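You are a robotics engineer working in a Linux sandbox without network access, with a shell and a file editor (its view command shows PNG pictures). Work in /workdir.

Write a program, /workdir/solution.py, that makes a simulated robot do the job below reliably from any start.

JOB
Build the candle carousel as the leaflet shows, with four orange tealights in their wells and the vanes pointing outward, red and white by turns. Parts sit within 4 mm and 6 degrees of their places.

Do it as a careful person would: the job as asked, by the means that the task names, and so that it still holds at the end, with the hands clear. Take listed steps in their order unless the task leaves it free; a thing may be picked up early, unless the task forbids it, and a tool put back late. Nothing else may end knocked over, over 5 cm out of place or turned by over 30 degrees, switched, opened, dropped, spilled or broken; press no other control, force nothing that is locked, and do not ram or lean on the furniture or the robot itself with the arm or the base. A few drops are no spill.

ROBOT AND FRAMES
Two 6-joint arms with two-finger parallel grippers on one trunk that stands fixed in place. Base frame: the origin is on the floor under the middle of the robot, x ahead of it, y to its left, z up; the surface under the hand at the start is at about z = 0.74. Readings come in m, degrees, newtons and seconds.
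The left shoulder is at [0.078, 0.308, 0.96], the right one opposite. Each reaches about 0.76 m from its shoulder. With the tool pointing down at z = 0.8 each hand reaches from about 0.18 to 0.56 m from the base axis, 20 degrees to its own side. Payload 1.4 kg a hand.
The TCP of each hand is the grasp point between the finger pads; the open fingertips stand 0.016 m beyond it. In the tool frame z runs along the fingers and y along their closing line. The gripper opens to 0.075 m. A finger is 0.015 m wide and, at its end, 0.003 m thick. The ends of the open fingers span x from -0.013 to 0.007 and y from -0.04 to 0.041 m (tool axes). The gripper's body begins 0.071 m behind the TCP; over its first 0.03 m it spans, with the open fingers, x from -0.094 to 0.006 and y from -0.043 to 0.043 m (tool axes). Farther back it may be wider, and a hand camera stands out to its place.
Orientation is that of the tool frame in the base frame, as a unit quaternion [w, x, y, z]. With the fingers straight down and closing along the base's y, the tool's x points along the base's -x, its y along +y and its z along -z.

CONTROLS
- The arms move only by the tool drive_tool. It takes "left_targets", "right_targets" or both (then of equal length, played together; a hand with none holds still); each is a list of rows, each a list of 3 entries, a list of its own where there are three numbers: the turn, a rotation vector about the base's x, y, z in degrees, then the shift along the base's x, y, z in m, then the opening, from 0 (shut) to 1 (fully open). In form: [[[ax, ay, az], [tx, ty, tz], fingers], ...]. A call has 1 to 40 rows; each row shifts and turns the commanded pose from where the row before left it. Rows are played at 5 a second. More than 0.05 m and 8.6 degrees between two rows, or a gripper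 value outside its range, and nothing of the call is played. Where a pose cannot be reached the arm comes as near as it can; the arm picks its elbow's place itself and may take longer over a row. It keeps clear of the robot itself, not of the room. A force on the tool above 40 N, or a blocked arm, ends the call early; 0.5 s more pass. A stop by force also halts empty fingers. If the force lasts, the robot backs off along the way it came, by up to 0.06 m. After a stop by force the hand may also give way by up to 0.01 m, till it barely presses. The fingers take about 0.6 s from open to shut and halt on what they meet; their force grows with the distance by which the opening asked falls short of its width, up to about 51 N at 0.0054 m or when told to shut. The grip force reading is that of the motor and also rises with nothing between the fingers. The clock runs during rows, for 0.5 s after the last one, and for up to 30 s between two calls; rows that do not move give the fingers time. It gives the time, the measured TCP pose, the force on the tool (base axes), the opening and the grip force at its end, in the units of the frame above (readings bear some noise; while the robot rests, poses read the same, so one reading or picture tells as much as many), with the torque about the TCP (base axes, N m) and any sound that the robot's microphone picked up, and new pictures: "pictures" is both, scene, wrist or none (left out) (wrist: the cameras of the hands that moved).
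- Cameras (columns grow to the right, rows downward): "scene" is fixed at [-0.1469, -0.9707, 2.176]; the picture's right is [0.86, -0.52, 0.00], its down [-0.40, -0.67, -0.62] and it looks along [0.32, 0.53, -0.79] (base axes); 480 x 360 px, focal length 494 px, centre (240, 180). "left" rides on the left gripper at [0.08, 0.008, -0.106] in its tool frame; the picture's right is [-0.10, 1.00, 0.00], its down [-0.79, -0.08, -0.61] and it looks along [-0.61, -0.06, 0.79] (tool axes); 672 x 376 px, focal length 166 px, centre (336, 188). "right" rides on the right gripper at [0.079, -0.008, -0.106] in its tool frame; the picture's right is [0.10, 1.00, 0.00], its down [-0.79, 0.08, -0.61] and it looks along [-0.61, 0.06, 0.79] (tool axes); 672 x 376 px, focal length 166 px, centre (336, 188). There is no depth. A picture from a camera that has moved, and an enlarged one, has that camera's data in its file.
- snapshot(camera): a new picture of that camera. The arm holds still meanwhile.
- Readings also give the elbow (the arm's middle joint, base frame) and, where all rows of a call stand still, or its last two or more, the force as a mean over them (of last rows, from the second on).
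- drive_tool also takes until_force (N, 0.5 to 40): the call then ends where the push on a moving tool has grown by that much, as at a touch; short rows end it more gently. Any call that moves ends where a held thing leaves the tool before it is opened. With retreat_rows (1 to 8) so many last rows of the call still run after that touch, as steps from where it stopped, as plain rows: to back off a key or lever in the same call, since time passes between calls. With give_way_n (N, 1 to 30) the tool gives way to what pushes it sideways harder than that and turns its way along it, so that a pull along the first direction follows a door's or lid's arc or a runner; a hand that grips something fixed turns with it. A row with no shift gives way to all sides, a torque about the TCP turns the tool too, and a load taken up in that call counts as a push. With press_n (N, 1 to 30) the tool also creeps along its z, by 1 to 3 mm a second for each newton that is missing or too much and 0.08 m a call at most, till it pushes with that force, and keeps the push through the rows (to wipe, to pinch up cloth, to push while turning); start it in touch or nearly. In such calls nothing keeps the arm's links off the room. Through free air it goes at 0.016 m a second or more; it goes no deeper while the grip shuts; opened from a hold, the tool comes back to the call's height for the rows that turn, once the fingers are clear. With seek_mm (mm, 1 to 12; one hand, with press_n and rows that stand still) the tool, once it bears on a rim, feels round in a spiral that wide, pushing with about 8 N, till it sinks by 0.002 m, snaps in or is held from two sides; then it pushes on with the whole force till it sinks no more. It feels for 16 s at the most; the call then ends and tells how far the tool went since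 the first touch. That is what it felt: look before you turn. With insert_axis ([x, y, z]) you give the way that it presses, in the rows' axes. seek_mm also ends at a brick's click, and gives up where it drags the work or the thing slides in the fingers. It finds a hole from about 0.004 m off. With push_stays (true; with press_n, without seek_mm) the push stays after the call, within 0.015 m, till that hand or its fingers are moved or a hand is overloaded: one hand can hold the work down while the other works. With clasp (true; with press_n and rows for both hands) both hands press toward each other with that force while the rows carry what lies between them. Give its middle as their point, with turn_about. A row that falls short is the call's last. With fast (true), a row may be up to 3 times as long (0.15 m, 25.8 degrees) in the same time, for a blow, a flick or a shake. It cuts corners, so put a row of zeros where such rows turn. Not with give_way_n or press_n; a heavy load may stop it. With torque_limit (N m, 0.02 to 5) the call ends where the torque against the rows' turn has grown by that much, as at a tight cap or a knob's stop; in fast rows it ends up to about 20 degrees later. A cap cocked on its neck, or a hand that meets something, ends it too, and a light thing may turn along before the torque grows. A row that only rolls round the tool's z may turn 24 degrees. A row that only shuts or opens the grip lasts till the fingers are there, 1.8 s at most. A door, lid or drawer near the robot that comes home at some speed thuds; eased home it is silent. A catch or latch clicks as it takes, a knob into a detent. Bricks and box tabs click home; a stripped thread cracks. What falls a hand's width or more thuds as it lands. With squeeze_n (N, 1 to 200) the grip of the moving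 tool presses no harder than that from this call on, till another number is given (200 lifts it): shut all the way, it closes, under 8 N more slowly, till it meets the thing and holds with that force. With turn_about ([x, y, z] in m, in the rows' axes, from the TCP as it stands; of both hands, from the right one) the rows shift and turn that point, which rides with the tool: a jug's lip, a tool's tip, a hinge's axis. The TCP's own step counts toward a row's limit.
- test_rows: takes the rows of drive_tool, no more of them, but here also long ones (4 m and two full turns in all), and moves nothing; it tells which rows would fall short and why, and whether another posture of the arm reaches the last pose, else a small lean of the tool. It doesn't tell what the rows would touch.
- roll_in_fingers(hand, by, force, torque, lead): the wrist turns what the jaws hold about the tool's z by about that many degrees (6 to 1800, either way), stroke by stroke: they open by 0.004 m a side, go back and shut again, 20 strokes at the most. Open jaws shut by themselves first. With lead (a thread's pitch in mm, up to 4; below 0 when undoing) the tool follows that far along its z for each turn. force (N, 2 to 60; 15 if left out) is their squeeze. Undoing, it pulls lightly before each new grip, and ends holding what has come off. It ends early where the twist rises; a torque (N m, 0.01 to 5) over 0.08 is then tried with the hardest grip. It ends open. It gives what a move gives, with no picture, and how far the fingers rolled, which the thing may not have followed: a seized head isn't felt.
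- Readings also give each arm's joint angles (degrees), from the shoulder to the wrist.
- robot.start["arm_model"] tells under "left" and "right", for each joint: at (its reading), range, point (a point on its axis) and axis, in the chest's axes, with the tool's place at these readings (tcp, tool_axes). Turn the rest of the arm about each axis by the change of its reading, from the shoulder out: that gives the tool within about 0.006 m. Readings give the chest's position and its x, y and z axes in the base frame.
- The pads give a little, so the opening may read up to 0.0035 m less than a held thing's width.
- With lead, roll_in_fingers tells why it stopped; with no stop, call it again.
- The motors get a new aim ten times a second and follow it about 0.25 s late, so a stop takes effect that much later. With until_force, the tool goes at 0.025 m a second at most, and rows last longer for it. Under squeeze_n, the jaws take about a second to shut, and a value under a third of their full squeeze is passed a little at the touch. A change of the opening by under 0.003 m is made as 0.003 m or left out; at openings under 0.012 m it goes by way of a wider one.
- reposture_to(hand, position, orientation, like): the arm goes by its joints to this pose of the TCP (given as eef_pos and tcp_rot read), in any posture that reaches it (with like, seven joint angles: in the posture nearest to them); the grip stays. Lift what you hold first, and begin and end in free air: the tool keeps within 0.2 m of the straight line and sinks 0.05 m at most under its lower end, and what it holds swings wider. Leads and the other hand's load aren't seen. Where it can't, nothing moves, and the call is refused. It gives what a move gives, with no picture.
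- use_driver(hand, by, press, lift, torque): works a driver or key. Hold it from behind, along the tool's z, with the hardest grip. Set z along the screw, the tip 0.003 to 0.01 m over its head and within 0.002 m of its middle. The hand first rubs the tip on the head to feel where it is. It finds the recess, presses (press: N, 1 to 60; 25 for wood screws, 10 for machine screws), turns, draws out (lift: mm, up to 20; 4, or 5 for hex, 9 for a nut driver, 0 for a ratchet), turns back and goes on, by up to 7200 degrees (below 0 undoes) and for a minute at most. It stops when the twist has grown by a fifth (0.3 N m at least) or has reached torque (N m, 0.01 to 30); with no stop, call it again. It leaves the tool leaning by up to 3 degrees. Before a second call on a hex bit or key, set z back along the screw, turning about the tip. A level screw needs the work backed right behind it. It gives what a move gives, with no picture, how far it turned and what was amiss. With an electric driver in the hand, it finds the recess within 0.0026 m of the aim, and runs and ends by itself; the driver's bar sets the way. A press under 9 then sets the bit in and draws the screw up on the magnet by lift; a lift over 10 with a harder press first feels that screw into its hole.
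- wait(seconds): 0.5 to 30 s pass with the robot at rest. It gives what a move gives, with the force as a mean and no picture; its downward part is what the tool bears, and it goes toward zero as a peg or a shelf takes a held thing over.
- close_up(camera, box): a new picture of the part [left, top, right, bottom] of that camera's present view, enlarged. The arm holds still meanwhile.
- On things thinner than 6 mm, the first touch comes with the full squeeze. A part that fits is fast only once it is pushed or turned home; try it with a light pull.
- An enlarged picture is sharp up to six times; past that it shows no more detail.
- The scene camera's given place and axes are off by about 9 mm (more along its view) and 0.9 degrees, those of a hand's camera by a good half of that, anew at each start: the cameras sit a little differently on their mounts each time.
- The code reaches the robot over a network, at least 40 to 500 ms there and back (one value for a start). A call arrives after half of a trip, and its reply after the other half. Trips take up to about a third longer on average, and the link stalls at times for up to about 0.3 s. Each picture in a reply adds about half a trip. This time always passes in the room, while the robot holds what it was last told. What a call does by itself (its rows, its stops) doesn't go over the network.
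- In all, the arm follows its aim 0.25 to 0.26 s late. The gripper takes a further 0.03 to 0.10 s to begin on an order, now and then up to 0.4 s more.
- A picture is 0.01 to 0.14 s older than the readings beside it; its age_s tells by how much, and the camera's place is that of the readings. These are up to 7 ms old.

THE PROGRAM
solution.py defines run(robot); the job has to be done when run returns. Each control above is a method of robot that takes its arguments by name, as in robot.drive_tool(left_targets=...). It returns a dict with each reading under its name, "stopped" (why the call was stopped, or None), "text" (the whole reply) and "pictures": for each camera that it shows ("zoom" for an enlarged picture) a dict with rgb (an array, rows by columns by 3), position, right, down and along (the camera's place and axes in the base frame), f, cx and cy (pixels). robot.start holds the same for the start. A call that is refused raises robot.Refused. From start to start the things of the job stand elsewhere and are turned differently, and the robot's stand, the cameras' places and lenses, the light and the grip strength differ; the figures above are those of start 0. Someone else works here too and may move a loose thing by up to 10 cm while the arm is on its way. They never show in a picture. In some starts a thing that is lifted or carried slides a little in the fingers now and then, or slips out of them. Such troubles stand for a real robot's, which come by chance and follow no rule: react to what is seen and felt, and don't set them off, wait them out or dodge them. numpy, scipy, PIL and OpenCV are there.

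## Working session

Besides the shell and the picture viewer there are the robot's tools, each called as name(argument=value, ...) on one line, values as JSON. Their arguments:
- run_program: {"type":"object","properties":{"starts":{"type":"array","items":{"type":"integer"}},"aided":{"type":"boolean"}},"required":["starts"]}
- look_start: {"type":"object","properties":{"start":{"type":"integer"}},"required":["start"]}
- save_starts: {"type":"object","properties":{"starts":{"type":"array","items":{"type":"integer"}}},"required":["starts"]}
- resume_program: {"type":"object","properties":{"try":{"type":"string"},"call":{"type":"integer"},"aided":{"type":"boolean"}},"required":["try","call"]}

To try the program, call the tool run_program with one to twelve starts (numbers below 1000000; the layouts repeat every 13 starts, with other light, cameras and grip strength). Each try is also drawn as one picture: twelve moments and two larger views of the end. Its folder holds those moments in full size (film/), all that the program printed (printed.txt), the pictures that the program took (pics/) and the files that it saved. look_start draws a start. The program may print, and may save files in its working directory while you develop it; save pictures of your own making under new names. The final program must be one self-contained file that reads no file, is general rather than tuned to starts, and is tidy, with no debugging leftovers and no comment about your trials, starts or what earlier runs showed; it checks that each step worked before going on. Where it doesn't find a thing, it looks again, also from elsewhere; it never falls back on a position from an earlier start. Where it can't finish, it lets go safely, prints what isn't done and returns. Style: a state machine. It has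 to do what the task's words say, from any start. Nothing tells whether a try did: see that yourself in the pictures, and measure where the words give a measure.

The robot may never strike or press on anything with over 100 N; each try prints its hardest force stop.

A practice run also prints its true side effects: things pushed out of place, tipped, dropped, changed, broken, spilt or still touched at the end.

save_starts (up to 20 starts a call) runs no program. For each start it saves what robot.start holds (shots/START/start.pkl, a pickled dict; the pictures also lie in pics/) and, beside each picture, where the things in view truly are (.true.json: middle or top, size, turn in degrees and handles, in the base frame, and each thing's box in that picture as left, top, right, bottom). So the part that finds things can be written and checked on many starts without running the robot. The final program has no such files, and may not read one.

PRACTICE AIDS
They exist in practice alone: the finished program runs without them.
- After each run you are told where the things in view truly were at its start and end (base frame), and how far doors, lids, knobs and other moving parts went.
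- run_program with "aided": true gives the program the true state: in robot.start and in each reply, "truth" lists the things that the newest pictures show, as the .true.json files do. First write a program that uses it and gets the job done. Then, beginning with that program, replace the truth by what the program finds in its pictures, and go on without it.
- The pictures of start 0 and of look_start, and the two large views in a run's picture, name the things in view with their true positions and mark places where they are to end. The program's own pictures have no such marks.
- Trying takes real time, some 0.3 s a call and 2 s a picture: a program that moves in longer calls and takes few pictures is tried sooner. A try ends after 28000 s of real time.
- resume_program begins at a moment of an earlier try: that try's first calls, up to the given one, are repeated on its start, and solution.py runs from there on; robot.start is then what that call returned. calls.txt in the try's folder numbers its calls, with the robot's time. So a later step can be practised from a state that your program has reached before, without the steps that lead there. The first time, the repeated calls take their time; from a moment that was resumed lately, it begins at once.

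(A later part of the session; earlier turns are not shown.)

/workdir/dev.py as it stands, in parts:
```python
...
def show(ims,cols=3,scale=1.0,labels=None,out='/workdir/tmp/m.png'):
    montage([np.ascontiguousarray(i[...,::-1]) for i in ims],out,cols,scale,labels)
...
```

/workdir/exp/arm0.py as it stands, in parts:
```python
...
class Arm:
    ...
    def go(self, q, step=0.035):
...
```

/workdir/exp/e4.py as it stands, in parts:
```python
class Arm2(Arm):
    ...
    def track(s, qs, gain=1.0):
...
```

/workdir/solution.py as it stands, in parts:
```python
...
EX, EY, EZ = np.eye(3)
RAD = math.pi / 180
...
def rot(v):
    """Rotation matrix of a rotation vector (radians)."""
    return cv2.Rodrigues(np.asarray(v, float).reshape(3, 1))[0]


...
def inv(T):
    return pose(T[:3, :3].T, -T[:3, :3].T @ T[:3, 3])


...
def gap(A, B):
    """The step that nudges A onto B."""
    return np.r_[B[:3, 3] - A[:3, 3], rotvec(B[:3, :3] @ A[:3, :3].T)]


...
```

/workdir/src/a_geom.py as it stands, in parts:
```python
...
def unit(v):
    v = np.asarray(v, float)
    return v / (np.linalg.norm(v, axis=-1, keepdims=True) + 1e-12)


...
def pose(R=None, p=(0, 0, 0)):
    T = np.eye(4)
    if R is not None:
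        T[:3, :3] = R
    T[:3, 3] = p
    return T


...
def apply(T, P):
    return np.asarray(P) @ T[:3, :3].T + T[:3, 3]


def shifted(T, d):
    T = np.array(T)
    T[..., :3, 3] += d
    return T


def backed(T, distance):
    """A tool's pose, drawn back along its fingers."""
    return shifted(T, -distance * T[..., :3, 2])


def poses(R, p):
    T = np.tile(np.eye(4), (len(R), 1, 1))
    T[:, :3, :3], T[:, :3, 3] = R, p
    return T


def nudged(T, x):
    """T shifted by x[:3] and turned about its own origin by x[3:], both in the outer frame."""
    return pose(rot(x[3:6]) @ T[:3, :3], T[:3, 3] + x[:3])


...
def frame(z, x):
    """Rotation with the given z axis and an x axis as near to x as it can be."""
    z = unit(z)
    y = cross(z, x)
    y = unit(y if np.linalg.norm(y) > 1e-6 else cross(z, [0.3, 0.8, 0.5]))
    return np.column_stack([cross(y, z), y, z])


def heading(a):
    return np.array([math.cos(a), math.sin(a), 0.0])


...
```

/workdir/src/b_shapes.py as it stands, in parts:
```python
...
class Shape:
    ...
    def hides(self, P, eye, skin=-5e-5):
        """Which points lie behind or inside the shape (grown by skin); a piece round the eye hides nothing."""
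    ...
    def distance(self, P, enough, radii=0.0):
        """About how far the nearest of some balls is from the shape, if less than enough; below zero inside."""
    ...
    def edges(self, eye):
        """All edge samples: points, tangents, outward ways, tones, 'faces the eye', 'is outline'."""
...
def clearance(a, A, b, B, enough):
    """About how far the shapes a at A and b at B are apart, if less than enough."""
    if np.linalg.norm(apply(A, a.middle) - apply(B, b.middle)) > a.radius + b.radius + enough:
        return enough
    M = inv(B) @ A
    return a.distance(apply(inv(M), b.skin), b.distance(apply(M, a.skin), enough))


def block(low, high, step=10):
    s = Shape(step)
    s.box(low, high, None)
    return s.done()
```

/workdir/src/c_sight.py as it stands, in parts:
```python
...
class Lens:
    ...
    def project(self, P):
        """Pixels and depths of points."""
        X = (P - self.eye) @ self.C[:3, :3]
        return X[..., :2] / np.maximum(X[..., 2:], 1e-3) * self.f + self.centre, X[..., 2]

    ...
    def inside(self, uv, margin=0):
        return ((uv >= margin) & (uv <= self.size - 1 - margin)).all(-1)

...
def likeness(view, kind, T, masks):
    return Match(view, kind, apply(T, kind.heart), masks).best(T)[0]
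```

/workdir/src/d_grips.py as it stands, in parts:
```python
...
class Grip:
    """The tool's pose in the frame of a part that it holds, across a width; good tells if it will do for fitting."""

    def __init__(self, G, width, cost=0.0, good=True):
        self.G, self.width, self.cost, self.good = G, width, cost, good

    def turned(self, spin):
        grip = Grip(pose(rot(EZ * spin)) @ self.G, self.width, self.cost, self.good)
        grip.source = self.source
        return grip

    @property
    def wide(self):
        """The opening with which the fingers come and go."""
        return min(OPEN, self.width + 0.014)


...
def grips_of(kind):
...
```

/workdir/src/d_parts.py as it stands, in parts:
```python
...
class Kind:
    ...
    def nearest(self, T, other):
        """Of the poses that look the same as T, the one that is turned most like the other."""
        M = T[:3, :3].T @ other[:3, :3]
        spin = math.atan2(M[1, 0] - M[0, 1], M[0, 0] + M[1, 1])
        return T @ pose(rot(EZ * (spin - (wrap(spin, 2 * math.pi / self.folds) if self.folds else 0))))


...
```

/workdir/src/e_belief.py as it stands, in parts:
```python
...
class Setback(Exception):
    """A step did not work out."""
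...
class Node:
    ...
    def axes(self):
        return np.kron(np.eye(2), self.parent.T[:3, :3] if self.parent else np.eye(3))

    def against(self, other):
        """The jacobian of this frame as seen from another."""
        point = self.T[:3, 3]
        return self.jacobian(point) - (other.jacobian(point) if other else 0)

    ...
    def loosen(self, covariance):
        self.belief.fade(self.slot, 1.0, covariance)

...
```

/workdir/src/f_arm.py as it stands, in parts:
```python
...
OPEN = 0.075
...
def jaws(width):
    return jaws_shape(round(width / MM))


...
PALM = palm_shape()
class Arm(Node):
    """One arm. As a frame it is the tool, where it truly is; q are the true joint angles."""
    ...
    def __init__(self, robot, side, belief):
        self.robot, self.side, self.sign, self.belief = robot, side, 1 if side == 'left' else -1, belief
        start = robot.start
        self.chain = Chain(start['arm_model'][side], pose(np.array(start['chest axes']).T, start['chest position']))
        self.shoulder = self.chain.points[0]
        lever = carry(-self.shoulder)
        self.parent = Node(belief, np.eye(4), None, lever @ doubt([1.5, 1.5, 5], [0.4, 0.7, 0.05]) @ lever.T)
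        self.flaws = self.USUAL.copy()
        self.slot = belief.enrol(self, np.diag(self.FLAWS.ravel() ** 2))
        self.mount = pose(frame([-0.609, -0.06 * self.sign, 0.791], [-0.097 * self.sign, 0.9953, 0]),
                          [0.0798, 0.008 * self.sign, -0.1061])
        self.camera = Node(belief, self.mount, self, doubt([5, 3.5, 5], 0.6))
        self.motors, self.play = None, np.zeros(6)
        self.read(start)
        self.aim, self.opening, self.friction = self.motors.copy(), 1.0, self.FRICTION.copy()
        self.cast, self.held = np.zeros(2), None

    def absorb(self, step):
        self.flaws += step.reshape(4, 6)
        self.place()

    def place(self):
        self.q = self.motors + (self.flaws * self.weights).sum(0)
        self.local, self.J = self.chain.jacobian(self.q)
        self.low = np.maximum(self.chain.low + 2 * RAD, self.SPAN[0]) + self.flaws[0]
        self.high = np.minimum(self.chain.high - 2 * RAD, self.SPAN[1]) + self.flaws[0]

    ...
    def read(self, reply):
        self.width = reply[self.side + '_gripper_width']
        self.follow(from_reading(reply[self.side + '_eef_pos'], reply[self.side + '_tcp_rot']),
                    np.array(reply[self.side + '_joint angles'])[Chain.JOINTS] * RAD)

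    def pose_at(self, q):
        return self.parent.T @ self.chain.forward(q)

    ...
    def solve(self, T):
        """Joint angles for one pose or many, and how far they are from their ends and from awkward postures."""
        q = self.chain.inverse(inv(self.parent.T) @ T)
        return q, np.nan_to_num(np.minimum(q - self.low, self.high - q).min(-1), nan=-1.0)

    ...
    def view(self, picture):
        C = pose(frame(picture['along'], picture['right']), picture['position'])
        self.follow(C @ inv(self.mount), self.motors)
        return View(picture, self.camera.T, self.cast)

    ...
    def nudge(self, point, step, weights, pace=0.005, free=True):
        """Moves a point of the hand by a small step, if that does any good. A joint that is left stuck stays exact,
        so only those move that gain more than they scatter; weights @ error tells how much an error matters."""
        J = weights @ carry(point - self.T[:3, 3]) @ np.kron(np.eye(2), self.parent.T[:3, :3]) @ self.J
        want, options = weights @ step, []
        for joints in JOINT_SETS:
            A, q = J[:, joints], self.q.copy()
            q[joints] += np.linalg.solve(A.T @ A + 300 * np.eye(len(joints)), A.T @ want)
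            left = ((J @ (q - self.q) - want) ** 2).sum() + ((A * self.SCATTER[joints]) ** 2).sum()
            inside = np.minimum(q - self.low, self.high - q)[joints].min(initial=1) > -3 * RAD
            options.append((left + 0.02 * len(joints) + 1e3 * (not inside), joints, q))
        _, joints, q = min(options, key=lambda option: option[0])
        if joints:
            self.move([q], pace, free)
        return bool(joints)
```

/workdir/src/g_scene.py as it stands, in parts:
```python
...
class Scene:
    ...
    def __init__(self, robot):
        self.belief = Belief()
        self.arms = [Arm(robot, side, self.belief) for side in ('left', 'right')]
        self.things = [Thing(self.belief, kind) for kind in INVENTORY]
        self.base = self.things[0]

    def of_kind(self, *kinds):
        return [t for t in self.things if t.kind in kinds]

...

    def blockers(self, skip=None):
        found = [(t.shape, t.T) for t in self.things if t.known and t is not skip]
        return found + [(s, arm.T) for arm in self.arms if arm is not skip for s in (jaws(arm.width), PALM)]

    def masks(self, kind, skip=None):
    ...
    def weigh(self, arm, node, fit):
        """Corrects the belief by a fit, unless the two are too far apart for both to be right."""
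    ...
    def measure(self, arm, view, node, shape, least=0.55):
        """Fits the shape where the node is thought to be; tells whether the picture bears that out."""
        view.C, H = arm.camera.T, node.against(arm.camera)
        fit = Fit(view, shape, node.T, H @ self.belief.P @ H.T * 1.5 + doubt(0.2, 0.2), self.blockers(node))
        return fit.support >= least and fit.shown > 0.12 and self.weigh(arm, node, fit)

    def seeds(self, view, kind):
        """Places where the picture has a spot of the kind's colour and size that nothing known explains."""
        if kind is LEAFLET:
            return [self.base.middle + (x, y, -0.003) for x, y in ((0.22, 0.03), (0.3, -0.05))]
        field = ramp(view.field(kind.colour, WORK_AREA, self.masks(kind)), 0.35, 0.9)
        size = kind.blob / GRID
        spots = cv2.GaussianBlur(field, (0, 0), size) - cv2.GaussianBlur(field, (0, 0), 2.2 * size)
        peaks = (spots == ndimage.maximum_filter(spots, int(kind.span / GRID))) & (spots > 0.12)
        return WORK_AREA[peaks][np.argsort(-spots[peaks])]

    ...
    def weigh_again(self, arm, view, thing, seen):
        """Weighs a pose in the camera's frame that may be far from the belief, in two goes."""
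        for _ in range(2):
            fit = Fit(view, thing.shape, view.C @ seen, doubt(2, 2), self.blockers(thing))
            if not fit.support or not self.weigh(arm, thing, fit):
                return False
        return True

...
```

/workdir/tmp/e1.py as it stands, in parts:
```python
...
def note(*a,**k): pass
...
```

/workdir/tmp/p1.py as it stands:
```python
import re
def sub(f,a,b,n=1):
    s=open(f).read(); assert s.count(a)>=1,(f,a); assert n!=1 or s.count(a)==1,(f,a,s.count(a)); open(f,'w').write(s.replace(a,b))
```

```bash
cd /workdir && cat > tmp/p2.py <<'E'
exec(open('tmp/p1.py').read())
sub('src/f_arm.py','self.chain.low + 2 * RAD','self.chain.low')
sub('src/f_arm.py','self.chain.high - 2 * RAD','self.chain.high')
sub('src/f_arm.py','.min(initial=1) > -3 * RAD','.min(initial=1) > 0')
sub('src/g_scene.py','''    def seeds(self''','''    def track(self, arm, view, thing, slack):
        """Measures a thing that may have shifted by slack (a covariance in its parent's axes), if it is still there."""
        if self.measure(arm, view, thing, thing.shape, 0.75):
            return True
        H, kind = thing.against(arm.camera), thing.kind
        covariance = H @ self.belief.P @ H.T + thing.axes() @ slack @ thing.axes().T
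        blockers, masks = self.blockers(thing), self.masks(kind, thing)
        steps = RANDOM.multivariate_normal(np.zeros(6), covariance, 20) * np.linspace(0, 1.3, 20)[:, None]
        fits = [Fit(view, thing.shape, nudged(thing.T, step), covariance / 3, blockers) for step in steps]
        fits = sorted(fits, key=lambda fit: -fit.support)[:6]
        mark, fit = max(((fit.support * likeness(view, kind, fit.T, masks), fit) for fit in fits), key=lambda m: m[0])
        note('track', kind.name, round(mark, 2), round(fit.support, 2), gap(thing.T, fit.T) / np.repeat([MM, RAD], 3))
        if mark < 0.6 * kind.mark ** 2 or fit.support < 0.5:
            return False
        thing.loosen(slack)
        return self.weigh_again(arm, view, thing, inv(view.C) @ kind.nearest(fit.T, thing.T))

    def seeds(self''')
sub('src/g_scene.py','''        return fit.support >= least and fit.shown > 0.12 and self.weigh(arm, node, fit)
''','''        before = node.T
        good = fit.support >= least and fit.shown > 0.12 and self.weigh(arm, node, fit)
        note('measure', arm.side, node, good, fit, before)
        return good
''')
sub('src/g_scene.py','''        good = fit.support''','''        good = fit.support''')
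sub('src/g_scene.py','''        before = node.T
''','''        note('before', node)
''')
sub('src/g_scene.py',"note('measure', arm.side, node, good, fit, before)","note('measure', arm.side, node, good, fit)")
sub('src/g_scene.py','''        self.base = self.things[0]
''','''        self.base, self.surveyed = self.things[0], False
''')
E
./py tmp/p2.py
cat > src/h_plan.py <<'E'


# ---------------------------------------------------------------- keeping clear

TRANSIT, BULK = 0.012, 0.006
TRUNK = [block((-300, -400, 500), (110, 400, 925)), block((-150, -110, 900), (90, 110, 1500))]
UNSURVEYED = block((100, -900, 700), (900, 900, 900), 30)
YONDER = [block((-50, -600, 0), (500, -115, 70), 20), block((-500, 540, 0), (500, 700, 700), 30),
          block((180, -250, 0), (500, 300, 300), 20)]


class Room:
    """What an arm has to keep clear of. partner gives the other arm's joints and opening, if it counts.
    A load is a shape with its pose in the tool frame."""

    def __init__(self, scene, arm, partner=None, skip=None):
        self.arm, self.balls = arm, np.zeros((0, 3))
        things = [t for t in scene.things if t.known and t is not skip and t is not arm.held]
        if not partner:
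            things = [t for t in things if t is not scene.other(arm).held]
        solids = [(t.shape, t.T, BULK * (t.kind is LEAFLET)) for t in things] + [(s, np.eye(4), BULK) for s in TRUNK]
        if not scene.surveyed:
            solids.append((UNSURVEYED, np.eye(4), BULK))
        if partner:
            T, self.balls = scene.other(arm).balls(partner[0])
            solids += [(jaws(partner[1]), T, 0.001), (PALM, T, BULK)]
        self.sure = len(solids)
        leaflet, board = scene.of_kind(LEAFLET)[0], scene.of_kind(VANE_BOARD)[0]
        for zone, beside in zip(YONDER, (board, scene.base, None if leaflet.known else scene.base)):
            if beside and beside.known:
                solids.append((zone, pose(None, [*beside.T[:2, 3], TABLE]), 0))
        self.solids, self.inverses = solids, [inv(T) for _, T, _ in solids]
        self.middles = np.array([apply(T, shape.middle) for shape, T, _ in solids])
        self.radii = np.array([shape.radius + extra for shape, _, extra in solids])

    def near(self, points, reach, count):
        far = np.linalg.norm(self.middles[:count, None] - points, axis=2).min(1)
        return np.flatnonzero(far < self.radii[:count] + reach)

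    def slack(self, q, width, load=None, enough=0.025):
        """How far the arm is from touching anything; bulky parts are to stay a little farther off."""
        T, balls = self.arm.balls(q)
        least = min(enough, (balls[:, 2] - Arm.RADII).min() - TABLE - BULK)
        bodies = [(jaws(width), T, 0), (PALM, T, BULK)] + ([(load[0], T @ load[1], 0)] if load else [])
        for shape, B, extra in bodies:
            least = min(least, apply(B, shape.corners)[:, 2].min() - TABLE - extra)
            for others, radii in ((self.balls, Arm.RADII[:len(self.balls)]), (balls[:7], Arm.RADII[:7])):
                least = min(least, shape.distance(apply(inv(B), others), least + BULK, radii) - BULK)
            for i in self.near(apply(B, shape.middle), shape.radius + least + extra, None if extra else self.sure):
                other, O, more = self.solids[i]
                least = min(least, clearance(shape, B, other, O, least + extra + more) - extra - more)
        for i in self.near(balls, Arm.RADII.max() + least + BULK, None):
            least = min(least, self.solids[i][0].distance(apply(self.inverses[i], balls), least + BULK, Arm.RADII) - BULK)
        apart = np.linalg.norm(balls[:, None] - self.balls, axis=2) - Arm.RADII[:, None] - Arm.RADII[:len(self.balls)]
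        return min(least, apart.min(initial=1) - 2 * BULK)

    def free_line(self, A, B, width, load, margins):
        """Whether the tool can go straight from A to B; margins gives the slack needed at both ends."""
        step = gap(A, B)
        shares = np.linspace(0, 1, int(np.linalg.norm(step[:3]) / 0.012) + 2)
        q, room = self.arm.solve(np.array([nudged(A, s * step) for s in shares]))
        needs = np.interp(shares, (0, 1), margins)
        return room.min() > 2 * RAD and all(self.slack(p, width, load, need + 1e-4) >= need for p, need in zip(q, needs))

    def route(self, goal, width, load=None):
        """A free way to the joint angles goal, as the corners of a path."""
        arm = self.arm
        ends = [(arm.pose_at(q), self.slack(q, width, load)) for q in (arm.q, goal)]

        def spread(A, B):
            step = gap(A, B)
            return np.linalg.norm(step[:3]) + 0.15 * np.linalg.norm(step[3:])

        def passable(a, b):
            marks = [arm.pose_at(q) for q in np.linspace(a, b, 5)]
            length, s = sum(map(spread, marks, marks[1:])) + 1e-6, 0.0
            while s < 1:
                q = a + s * (b - a)
                need = min(TRANSIT, *(slack - 0.001 + 0.15 * spread(T, arm.pose_at(q)) for T, slack in ends))
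                slack = self.slack(q, width, load)
                if slack < need:
                    return False
                s += max(0.005, slack - 0.004) / length
            return True

        vias = [shifted(T, h * EZ) for T, _ in ends for h in (0.02, 0.05, 0.1, 0.16)]
        vias += [backed(T, d) for T, _ in ends for d in (0.03, 0.07)] + [home_pose(arm)]
        middle = (ends[0][0][:3, 3] + ends[1][0][:3, 3]) / 2
        places = middle * (1, 1, 0) + RANDOM.uniform((-0.17, -0.15, 0.9), (0.05, 0.15, 1.13), (60, 3))
        q, room = arm.solve(np.concatenate([vias, poses(hand_turns(arm, middle, 60), places)]))
        nodes = np.vstack([arm.q, goal, q[room > 2 * RAD]])
        far = np.linalg.norm((nodes[:, None] - nodes) * (1, 1, 0.8, 0.5, 0.5, 0.3), axis=2) + 0.05
        ways, queue = {}, [(0.0, 0.0, 0, -1)]
        while queue and 1 not in ways:
            _, cost, i, before = heapq.heappop(queue)
            if i in ways or (before >= 0 and not passable(nodes[before], nodes[i])):
                continue
            ways[i] = ways[before] + [nodes[i]] if before >= 0 else []
            if i > 1 and self.slack(nodes[i], width, load, 0.004) < min(0.004, *(slack for _, slack in ends)):
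                continue
            for j in set(range(len(nodes))) - set(ways):
                heapq.heappush(queue, (cost + far[i, j] + far[j, 1], cost + far[i, j], j, i))
        if 1 not in ways:
            raise Setback(f'no free way for the {arm.side} arm')
        return ways[1]


def home_pose(arm):
    return pose(frame(-EZ, -heading(0.25 * arm.sign)) @ rot(-EY * 10 * RAD), (0.27, 0.38 * arm.sign, 1.03))


def hand_turns(arm, point, count, low=(-15, -45, -100), high=(95, 45, 100)):
    """Random orientations of the tool near a point: leaning outward, leaning aside and rolled, in degrees."""
    angles = RANDOM.uniform(low, high, (count, 3)) * (-RAD, RAD, RAD)
    return frame(-EZ, (arm.shoulder - point) * (1, 1, 0)) @ Rotation.from_euler('YXZ', angles).as_matrix()


def strain(q, room):
    """How awkward postures are: near the joints' ends, stretched out, or with the wrist bent far aside."""
    cost = np.exp(-room / (7 * RAD)) * 2 + ((q[..., 4] - math.pi / 2) / (55 * RAD)) ** 2 + (q[..., 5] / (150 * RAD)) ** 2
    return np.where(room > 3.5 * RAD, cost, np.inf)


# ---------------------------------------------------------------- where to look from

def vantage(scene, arm, point, distance, rate, sights=(), tries=30):
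    """Joint angles from which the arm's camera sees the point. rate(ways, q) gives the cost of lines of sight;
    sights are (things, radius): of their edges within that radius of the point, as much as may be is to show."""
    count, other = 4000, scene.other(arm)
    R, lens = hand_turns(arm, point, count), arm.lens(np.eye(4))
    ways = np.einsum('nij,nj->ni', R, lens.rays(RANDOM.uniform((0.27, 0.14), (0.73, 0.36), (count, 2)) * lens.size))
    T = poses(R, point - ways * distance * RANDOM.uniform(1, 1.4, (count, 1)) - R @ lens.eye)
    q, room = arm.solve(T)
    cost = np.nan_to_num(rate(ways, q), nan=0) + 0.3 * strain(q, room)
    cost += 0.5 * np.linalg.norm(point - apply_all(T, lens.eye), axis=1) / distance
    space, found = Room(scene, arm, (other.q, other.width)), []
    for i in np.argsort(cost)[:600]:
        if cost[i] == np.inf or len(found) == tries or (found and cost[i] > min(found)[0]):
            break
        if T[i, 2, 3] > TABLE + 0.085 and space.slack(q[i], arm.width, arm.load, 0.016) > 0.015:
            shown = [shown_share(scene, arm, T[i], space.balls, point, *sight) for sight in sights]
            found.append((cost[i] + 3 * (1 - min(shown, default=1)), i))
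    if not found:
        raise Setback(f'the {arm.side} arm finds no place to look from')
    return q[min(found)[1]]


def apply_all(T, point):
    return T[:, :3, :3] @ point + T[:, :3, 3]


def shown_share(scene, arm, T, balls, point, thing, radius):
    """How much of a thing's outline near the point would show with the tool at T."""
    lens = arm.lens(T)
    P, _, _, _, facing, outline = thing.shape.edges(apply(inv(thing.T), lens.eye))
    X = apply(thing.T, P[facing & outline])
    X = X[np.linalg.norm(X - point, axis=1) < radius][::2]
    shown = lens.inside(lens.project(X)[0], 5)
    for shape, B in scene.blockers(thing, arm) + [(jaws(arm.width), T)]:
        shown &= ~shape.hides(apply(inv(B), X), apply(inv(B), lens.eye), 1 * MM)
    rays = unit(X - lens.eye)
    along = np.clip(rays @ (balls - lens.eye).T, 0, np.linalg.norm(X - lens.eye, axis=1)[:, None])
    shown &= (np.linalg.norm(lens.eye + along[..., None] * rays[:, None] - balls, axis=2) > Arm.RADII).all(1)
    return shown.sum() / max(len(X), 1)


def from_above(elevation, others=(), apart=50):
    """Rates lines of sight: they are to look down by about that many degrees, and to differ from the others."""
    def rate(ways, q):
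        cost = ((np.arcsin(-ways[:, 2]) / RAD - elevation) / 25) ** 2
        for other in others:
            cost += 4 * (1 - np.minimum(np.arccos(np.abs(ways @ other).clip(0, 1)) / (apart * RAD), 1)) ** 2
        return cost
    return rate


# ---------------------------------------------------------------- how to get a part to its seat

STANDOFF, HOVER = 0.035, 0.022
SPINS = np.array([pose(rot(EZ * a * RAD)) for a in range(0, 360, 10)])


class Seat:
    """A place on a host. The part's tip (a height on its axis) goes in at the mouth by depth; all in mm."""

    def __init__(self, kind, host, mouth, tip, depth, turn=0.0):
        self.kind, self.host, self.part = kind, host, None
        self.tip, self.depth = tip * MM * EZ, depth * MM
        self.local = pose(rot(EZ * turn), np.array(mouth) * MM - self.tip - self.depth * EZ)

    @property
    def T(self):
        return self.host.T @ self.local

    @property
    def mouth(self):
        return apply(self.T, self.tip + self.depth * EZ)

    def raised(self, height):
        return self.T @ pose(None, height * EZ)


def spins_of(kind):
    return SPINS[:1] if kind in VANES else SPINS


class Choices:
    """For each of some grips, the best of some poses of the part at which an arm can hold it, worked out when asked.
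    clear(grip, j, T) tells whether pose number j, with the tool at T, is free."""

    def __init__(self, arm, grips, places, rise, clear):
        self.grips, self.clear, self.found = grips, clear, {}
        self.tools = places @ np.array([g.G for g in grips])[:, None]
        self.costs = np.maximum(*(strain(*arm.solve(shifted(self.tools, h * EZ))) for h in (0, rise)))
        self.costs += np.array([g.cost for g in grips])[:, None]
        self.least = self.costs.min(1)

    def best(self, i):
        """The cost and the number of the pose for grip i; the cost is infinite if there is none."""
        if i not in self.found:
            order = [j for j in np.argsort(self.costs[i])[:24] if self.costs[i, j] < np.inf]
            free = ((self.costs[i, j], j) for j in order if self.clear(self.grips[i], j, self.tools[i, j]))
            self.found[i] = next(free, (np.inf, None))
        return self.found[i]

    def possible(self, count):
        """The numbers of the best grips that will do."""
        order = [i for i in np.argsort(self.least) if self.least[i] < np.inf]
        return list(itertools.islice((i for i in order if self.best(i)[0] < np.inf), count))


class Planner:
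    """Finds the grips, and hand-overs if need be, by which one part gets to one of some seats."""

    def __init__(self, scene, part, seats, shunned=()):
        self.scene, self.part, self.shunned = scene, part, shunned
        self.grips, self.spins = grips_of(part.kind), spins_of(part.kind)
        self.places = [(seat, spin) for seat in seats for spin in self.spins]
        self.rooms = {arm: Room(scene, arm, skip=part) for arm in scene.arms}
        self.endings = {arm: self.fittings(arm, self.grips) for arm in scene.arms}

    def fittings(self, arm, grips):
        room = self.rooms[arm]

        def clear(grip, j, T):
            seat = self.places[j][0]
            hover = shifted(T, (seat.depth + HOVER) * seat.T[:3, 2])
            return (room.free_line(T, hover, grip.width + 0.004, None, (0.001, 0.002))
                    and room.free_line(T, backed(T, STANDOFF), grip.loose, None, (0.001, 0.001)))

        choices = Choices(arm, grips, np.array([seat.T @ spin for seat, spin in self.places]),
                          self.places[0][0].depth + HOVER, clear)
        choices.least[[not grip.good for grip in grips]] = np.inf
        return choices

    def pickings(self, arm):
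        room = self.rooms[arm]

        def clear(grip, j, T):
            return (room.free_line(T, backed(T, STANDOFF), grip.wide, None, (0.001, 0.005))
                    and room.free_line(T, shifted(T, STANDOFF * EZ), grip.width, None, (0.001, 0.003)))

        choices = Choices(arm, self.grips, self.part.T @ self.spins, STANDOFF, clear)
        for shunned_arm, grip in self.shunned:
            choices.least[self.grips.index(grip.source)] += 1.5 * (shunned_arm is arm)
            choices.costs[self.grips.index(grip.source)] += 1.5 * (shunned_arm is arm)
        return choices

    def meeting(self, giver, held, grips):
        """The best way to pass the part from the grip held into one of the other arm's grips:
        (cost, the grip, the giver's tool pose), or None."""
        taker, count = self.scene.other(giver), 400
        grips = [g.turned(a * RAD) for g in grips for a in (range(0, 360, 20) if len(self.spins) > 1 else [0])]
        grips = [g for g in grips if hands_apart(held, g)]
        if not grips:
            return None
        places = RANDOM.uniform((0.3, -0.17, 0.86), (0.45, 0.17, 1.06), (count, 3))
        A = poses(hand_turns(giver, places.mean(0), count, (-10, -50, -110), (100, 50, 110)), places)
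        B = (A @ inv(held.G))[:, None] @ np.array([g.G for g in grips])
        qa, room = giver.solve(A)
        qb, other_room = taker.solve(B)
        cost = (strain(qa, room) + 2 * (places[:, 2] - 0.86))[:, None] + strain(qb, other_room) + [g.cost for g in grips]
        for i, j in zip(*np.unravel_index(np.argsort(cost, None)[:60], cost.shape)):
            if cost[i, j] == np.inf:
                break
            grip = grips[j]
            if (self.rooms[giver].slack(qa[i], held.wide, (self.part.shape, inv(held.G))) > TRANSIT
                    and Room(self.scene, taker, (qa[i], held.width), self.part).free_line(
                        B[i, j], backed(B[i, j], STANDOFF), grip.wide, None, (0.001, 0.004))
                    and Room(self.scene, giver, (qb[i, j], grip.width), self.part).free_line(
                        A[i], backed(A[i], STANDOFF), held.loose, None, (0.0, 0.002))):
                return cost[i, j], grip, A[i]
        return None

    def hand_over(self, giver, held, depth):
        """A meeting from which the part can be fitted after depth hand-overs in all, or None."""
        taker = self.scene.other(giver)
        if depth == 1:
            return self.meeting(giver, held, [self.grips[i] for i in self.endings[taker].possible(14)])
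        grips = list(self.grips)
        for _ in range(6):
            first = self.meeting(giver, held, grips)
            if not first:
                break
            second = self.hand_over(taker, first[1], 1)
            if second:
                return first[0] + second[0], *first[1:]
            grips = [g for g in grips if np.abs(gap(g.G, first[1].source.G) / np.repeat([0.012, 0.4], 3)).max() > 1]
        return None

    def pick(self, depths=(0, 1, 2)):
        """The arm and the grip with which to take the part up, or None."""
        pickings = {arm: self.pickings(arm) for arm in self.scene.arms}
        for depth in depths:
            options = []
            for arm, picks in pickings.items():
                ends = self.endings[arm]
                if depth:
                    order = picks.possible(6 // depth)
                else:
                    order = [i for i in np.argsort(picks.least + ends.least) if picks.least[i] + ends.least[i] < np.inf]
                for i in order:
                    if not depth and options and picks.least[i] + ends.least[i] > min(o[0] for o in options):
                        break
                    cost, j = picks.best(i)
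                    if cost < np.inf:
                        grip = self.grips[i].turned(j * 10 * RAD)
                        rest = self.hand_over(arm, grip, depth) if depth else ends.best(i)
                        options += [(cost + rest[0], arm, grip)] if rest and rest[0] < np.inf else []
            if options:
                note('plan', depth, round(min(o[0] for o in options), 2), len(options))
                return min(options, key=lambda o: o[0])[1:]
        return None


def hands_apart(held, grip):
    """Whether a hand can come and take the grip while another has the grip held."""
    if grip.G[:3, 2] @ held.G[:3, 2] > 0.5:
        return False
    return (clearance(jaws(held.loose), held.G, jaws(grip.wide), grip.G, 0.004) > 0.003
            and clearance(PALM, held.G, PALM, grip.G, 0.016) > 0.015)
E
cat > tmp/p2.py <<'E'
exec(open('tmp/p1.py').read())
sub('src/d_grips.py','''        """The opening with which the fingers come and go."""
        return min(OPEN, self.width + 0.014)
''','''        """The opening with which the fingers come."""
        return min(OPEN, self.width + 0.014)

    @property
    def loose(self):
        """The opening with which they go."""
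        return min(OPEN, self.width + 0.009)
''')
sub('src/g_scene.py','''    def blockers(self, skip=None):
        found = [(t.shape, t.T) for t in self.things if t.known and t is not skip]
        return found + [(s, arm.T) for arm in self.arms if arm is not skip for s in (jaws(arm.width), PALM)]
''','''    def blockers(self, *skip):
        found = [(t.shape, t.T) for t in self.things if t.known and t not in skip]
        return found + [(s, arm.T) for arm in self.arms if arm not in skip for s in (jaws(arm.width), PALM)]
''')
sub('src/f_arm.py','''    def absorb(self, step):''','''    @property
    def load(self):
        return self.held and (self.held.shape, self.held.local)

    def absorb(self, step):''')
sub('src/f_arm.py',"self.cast, self.held = np.zeros(2), None","self.cast, self.held, self.grip = np.zeros(2), None, None")
E
./py tmp/p2.py
```

```text
(no output)
```

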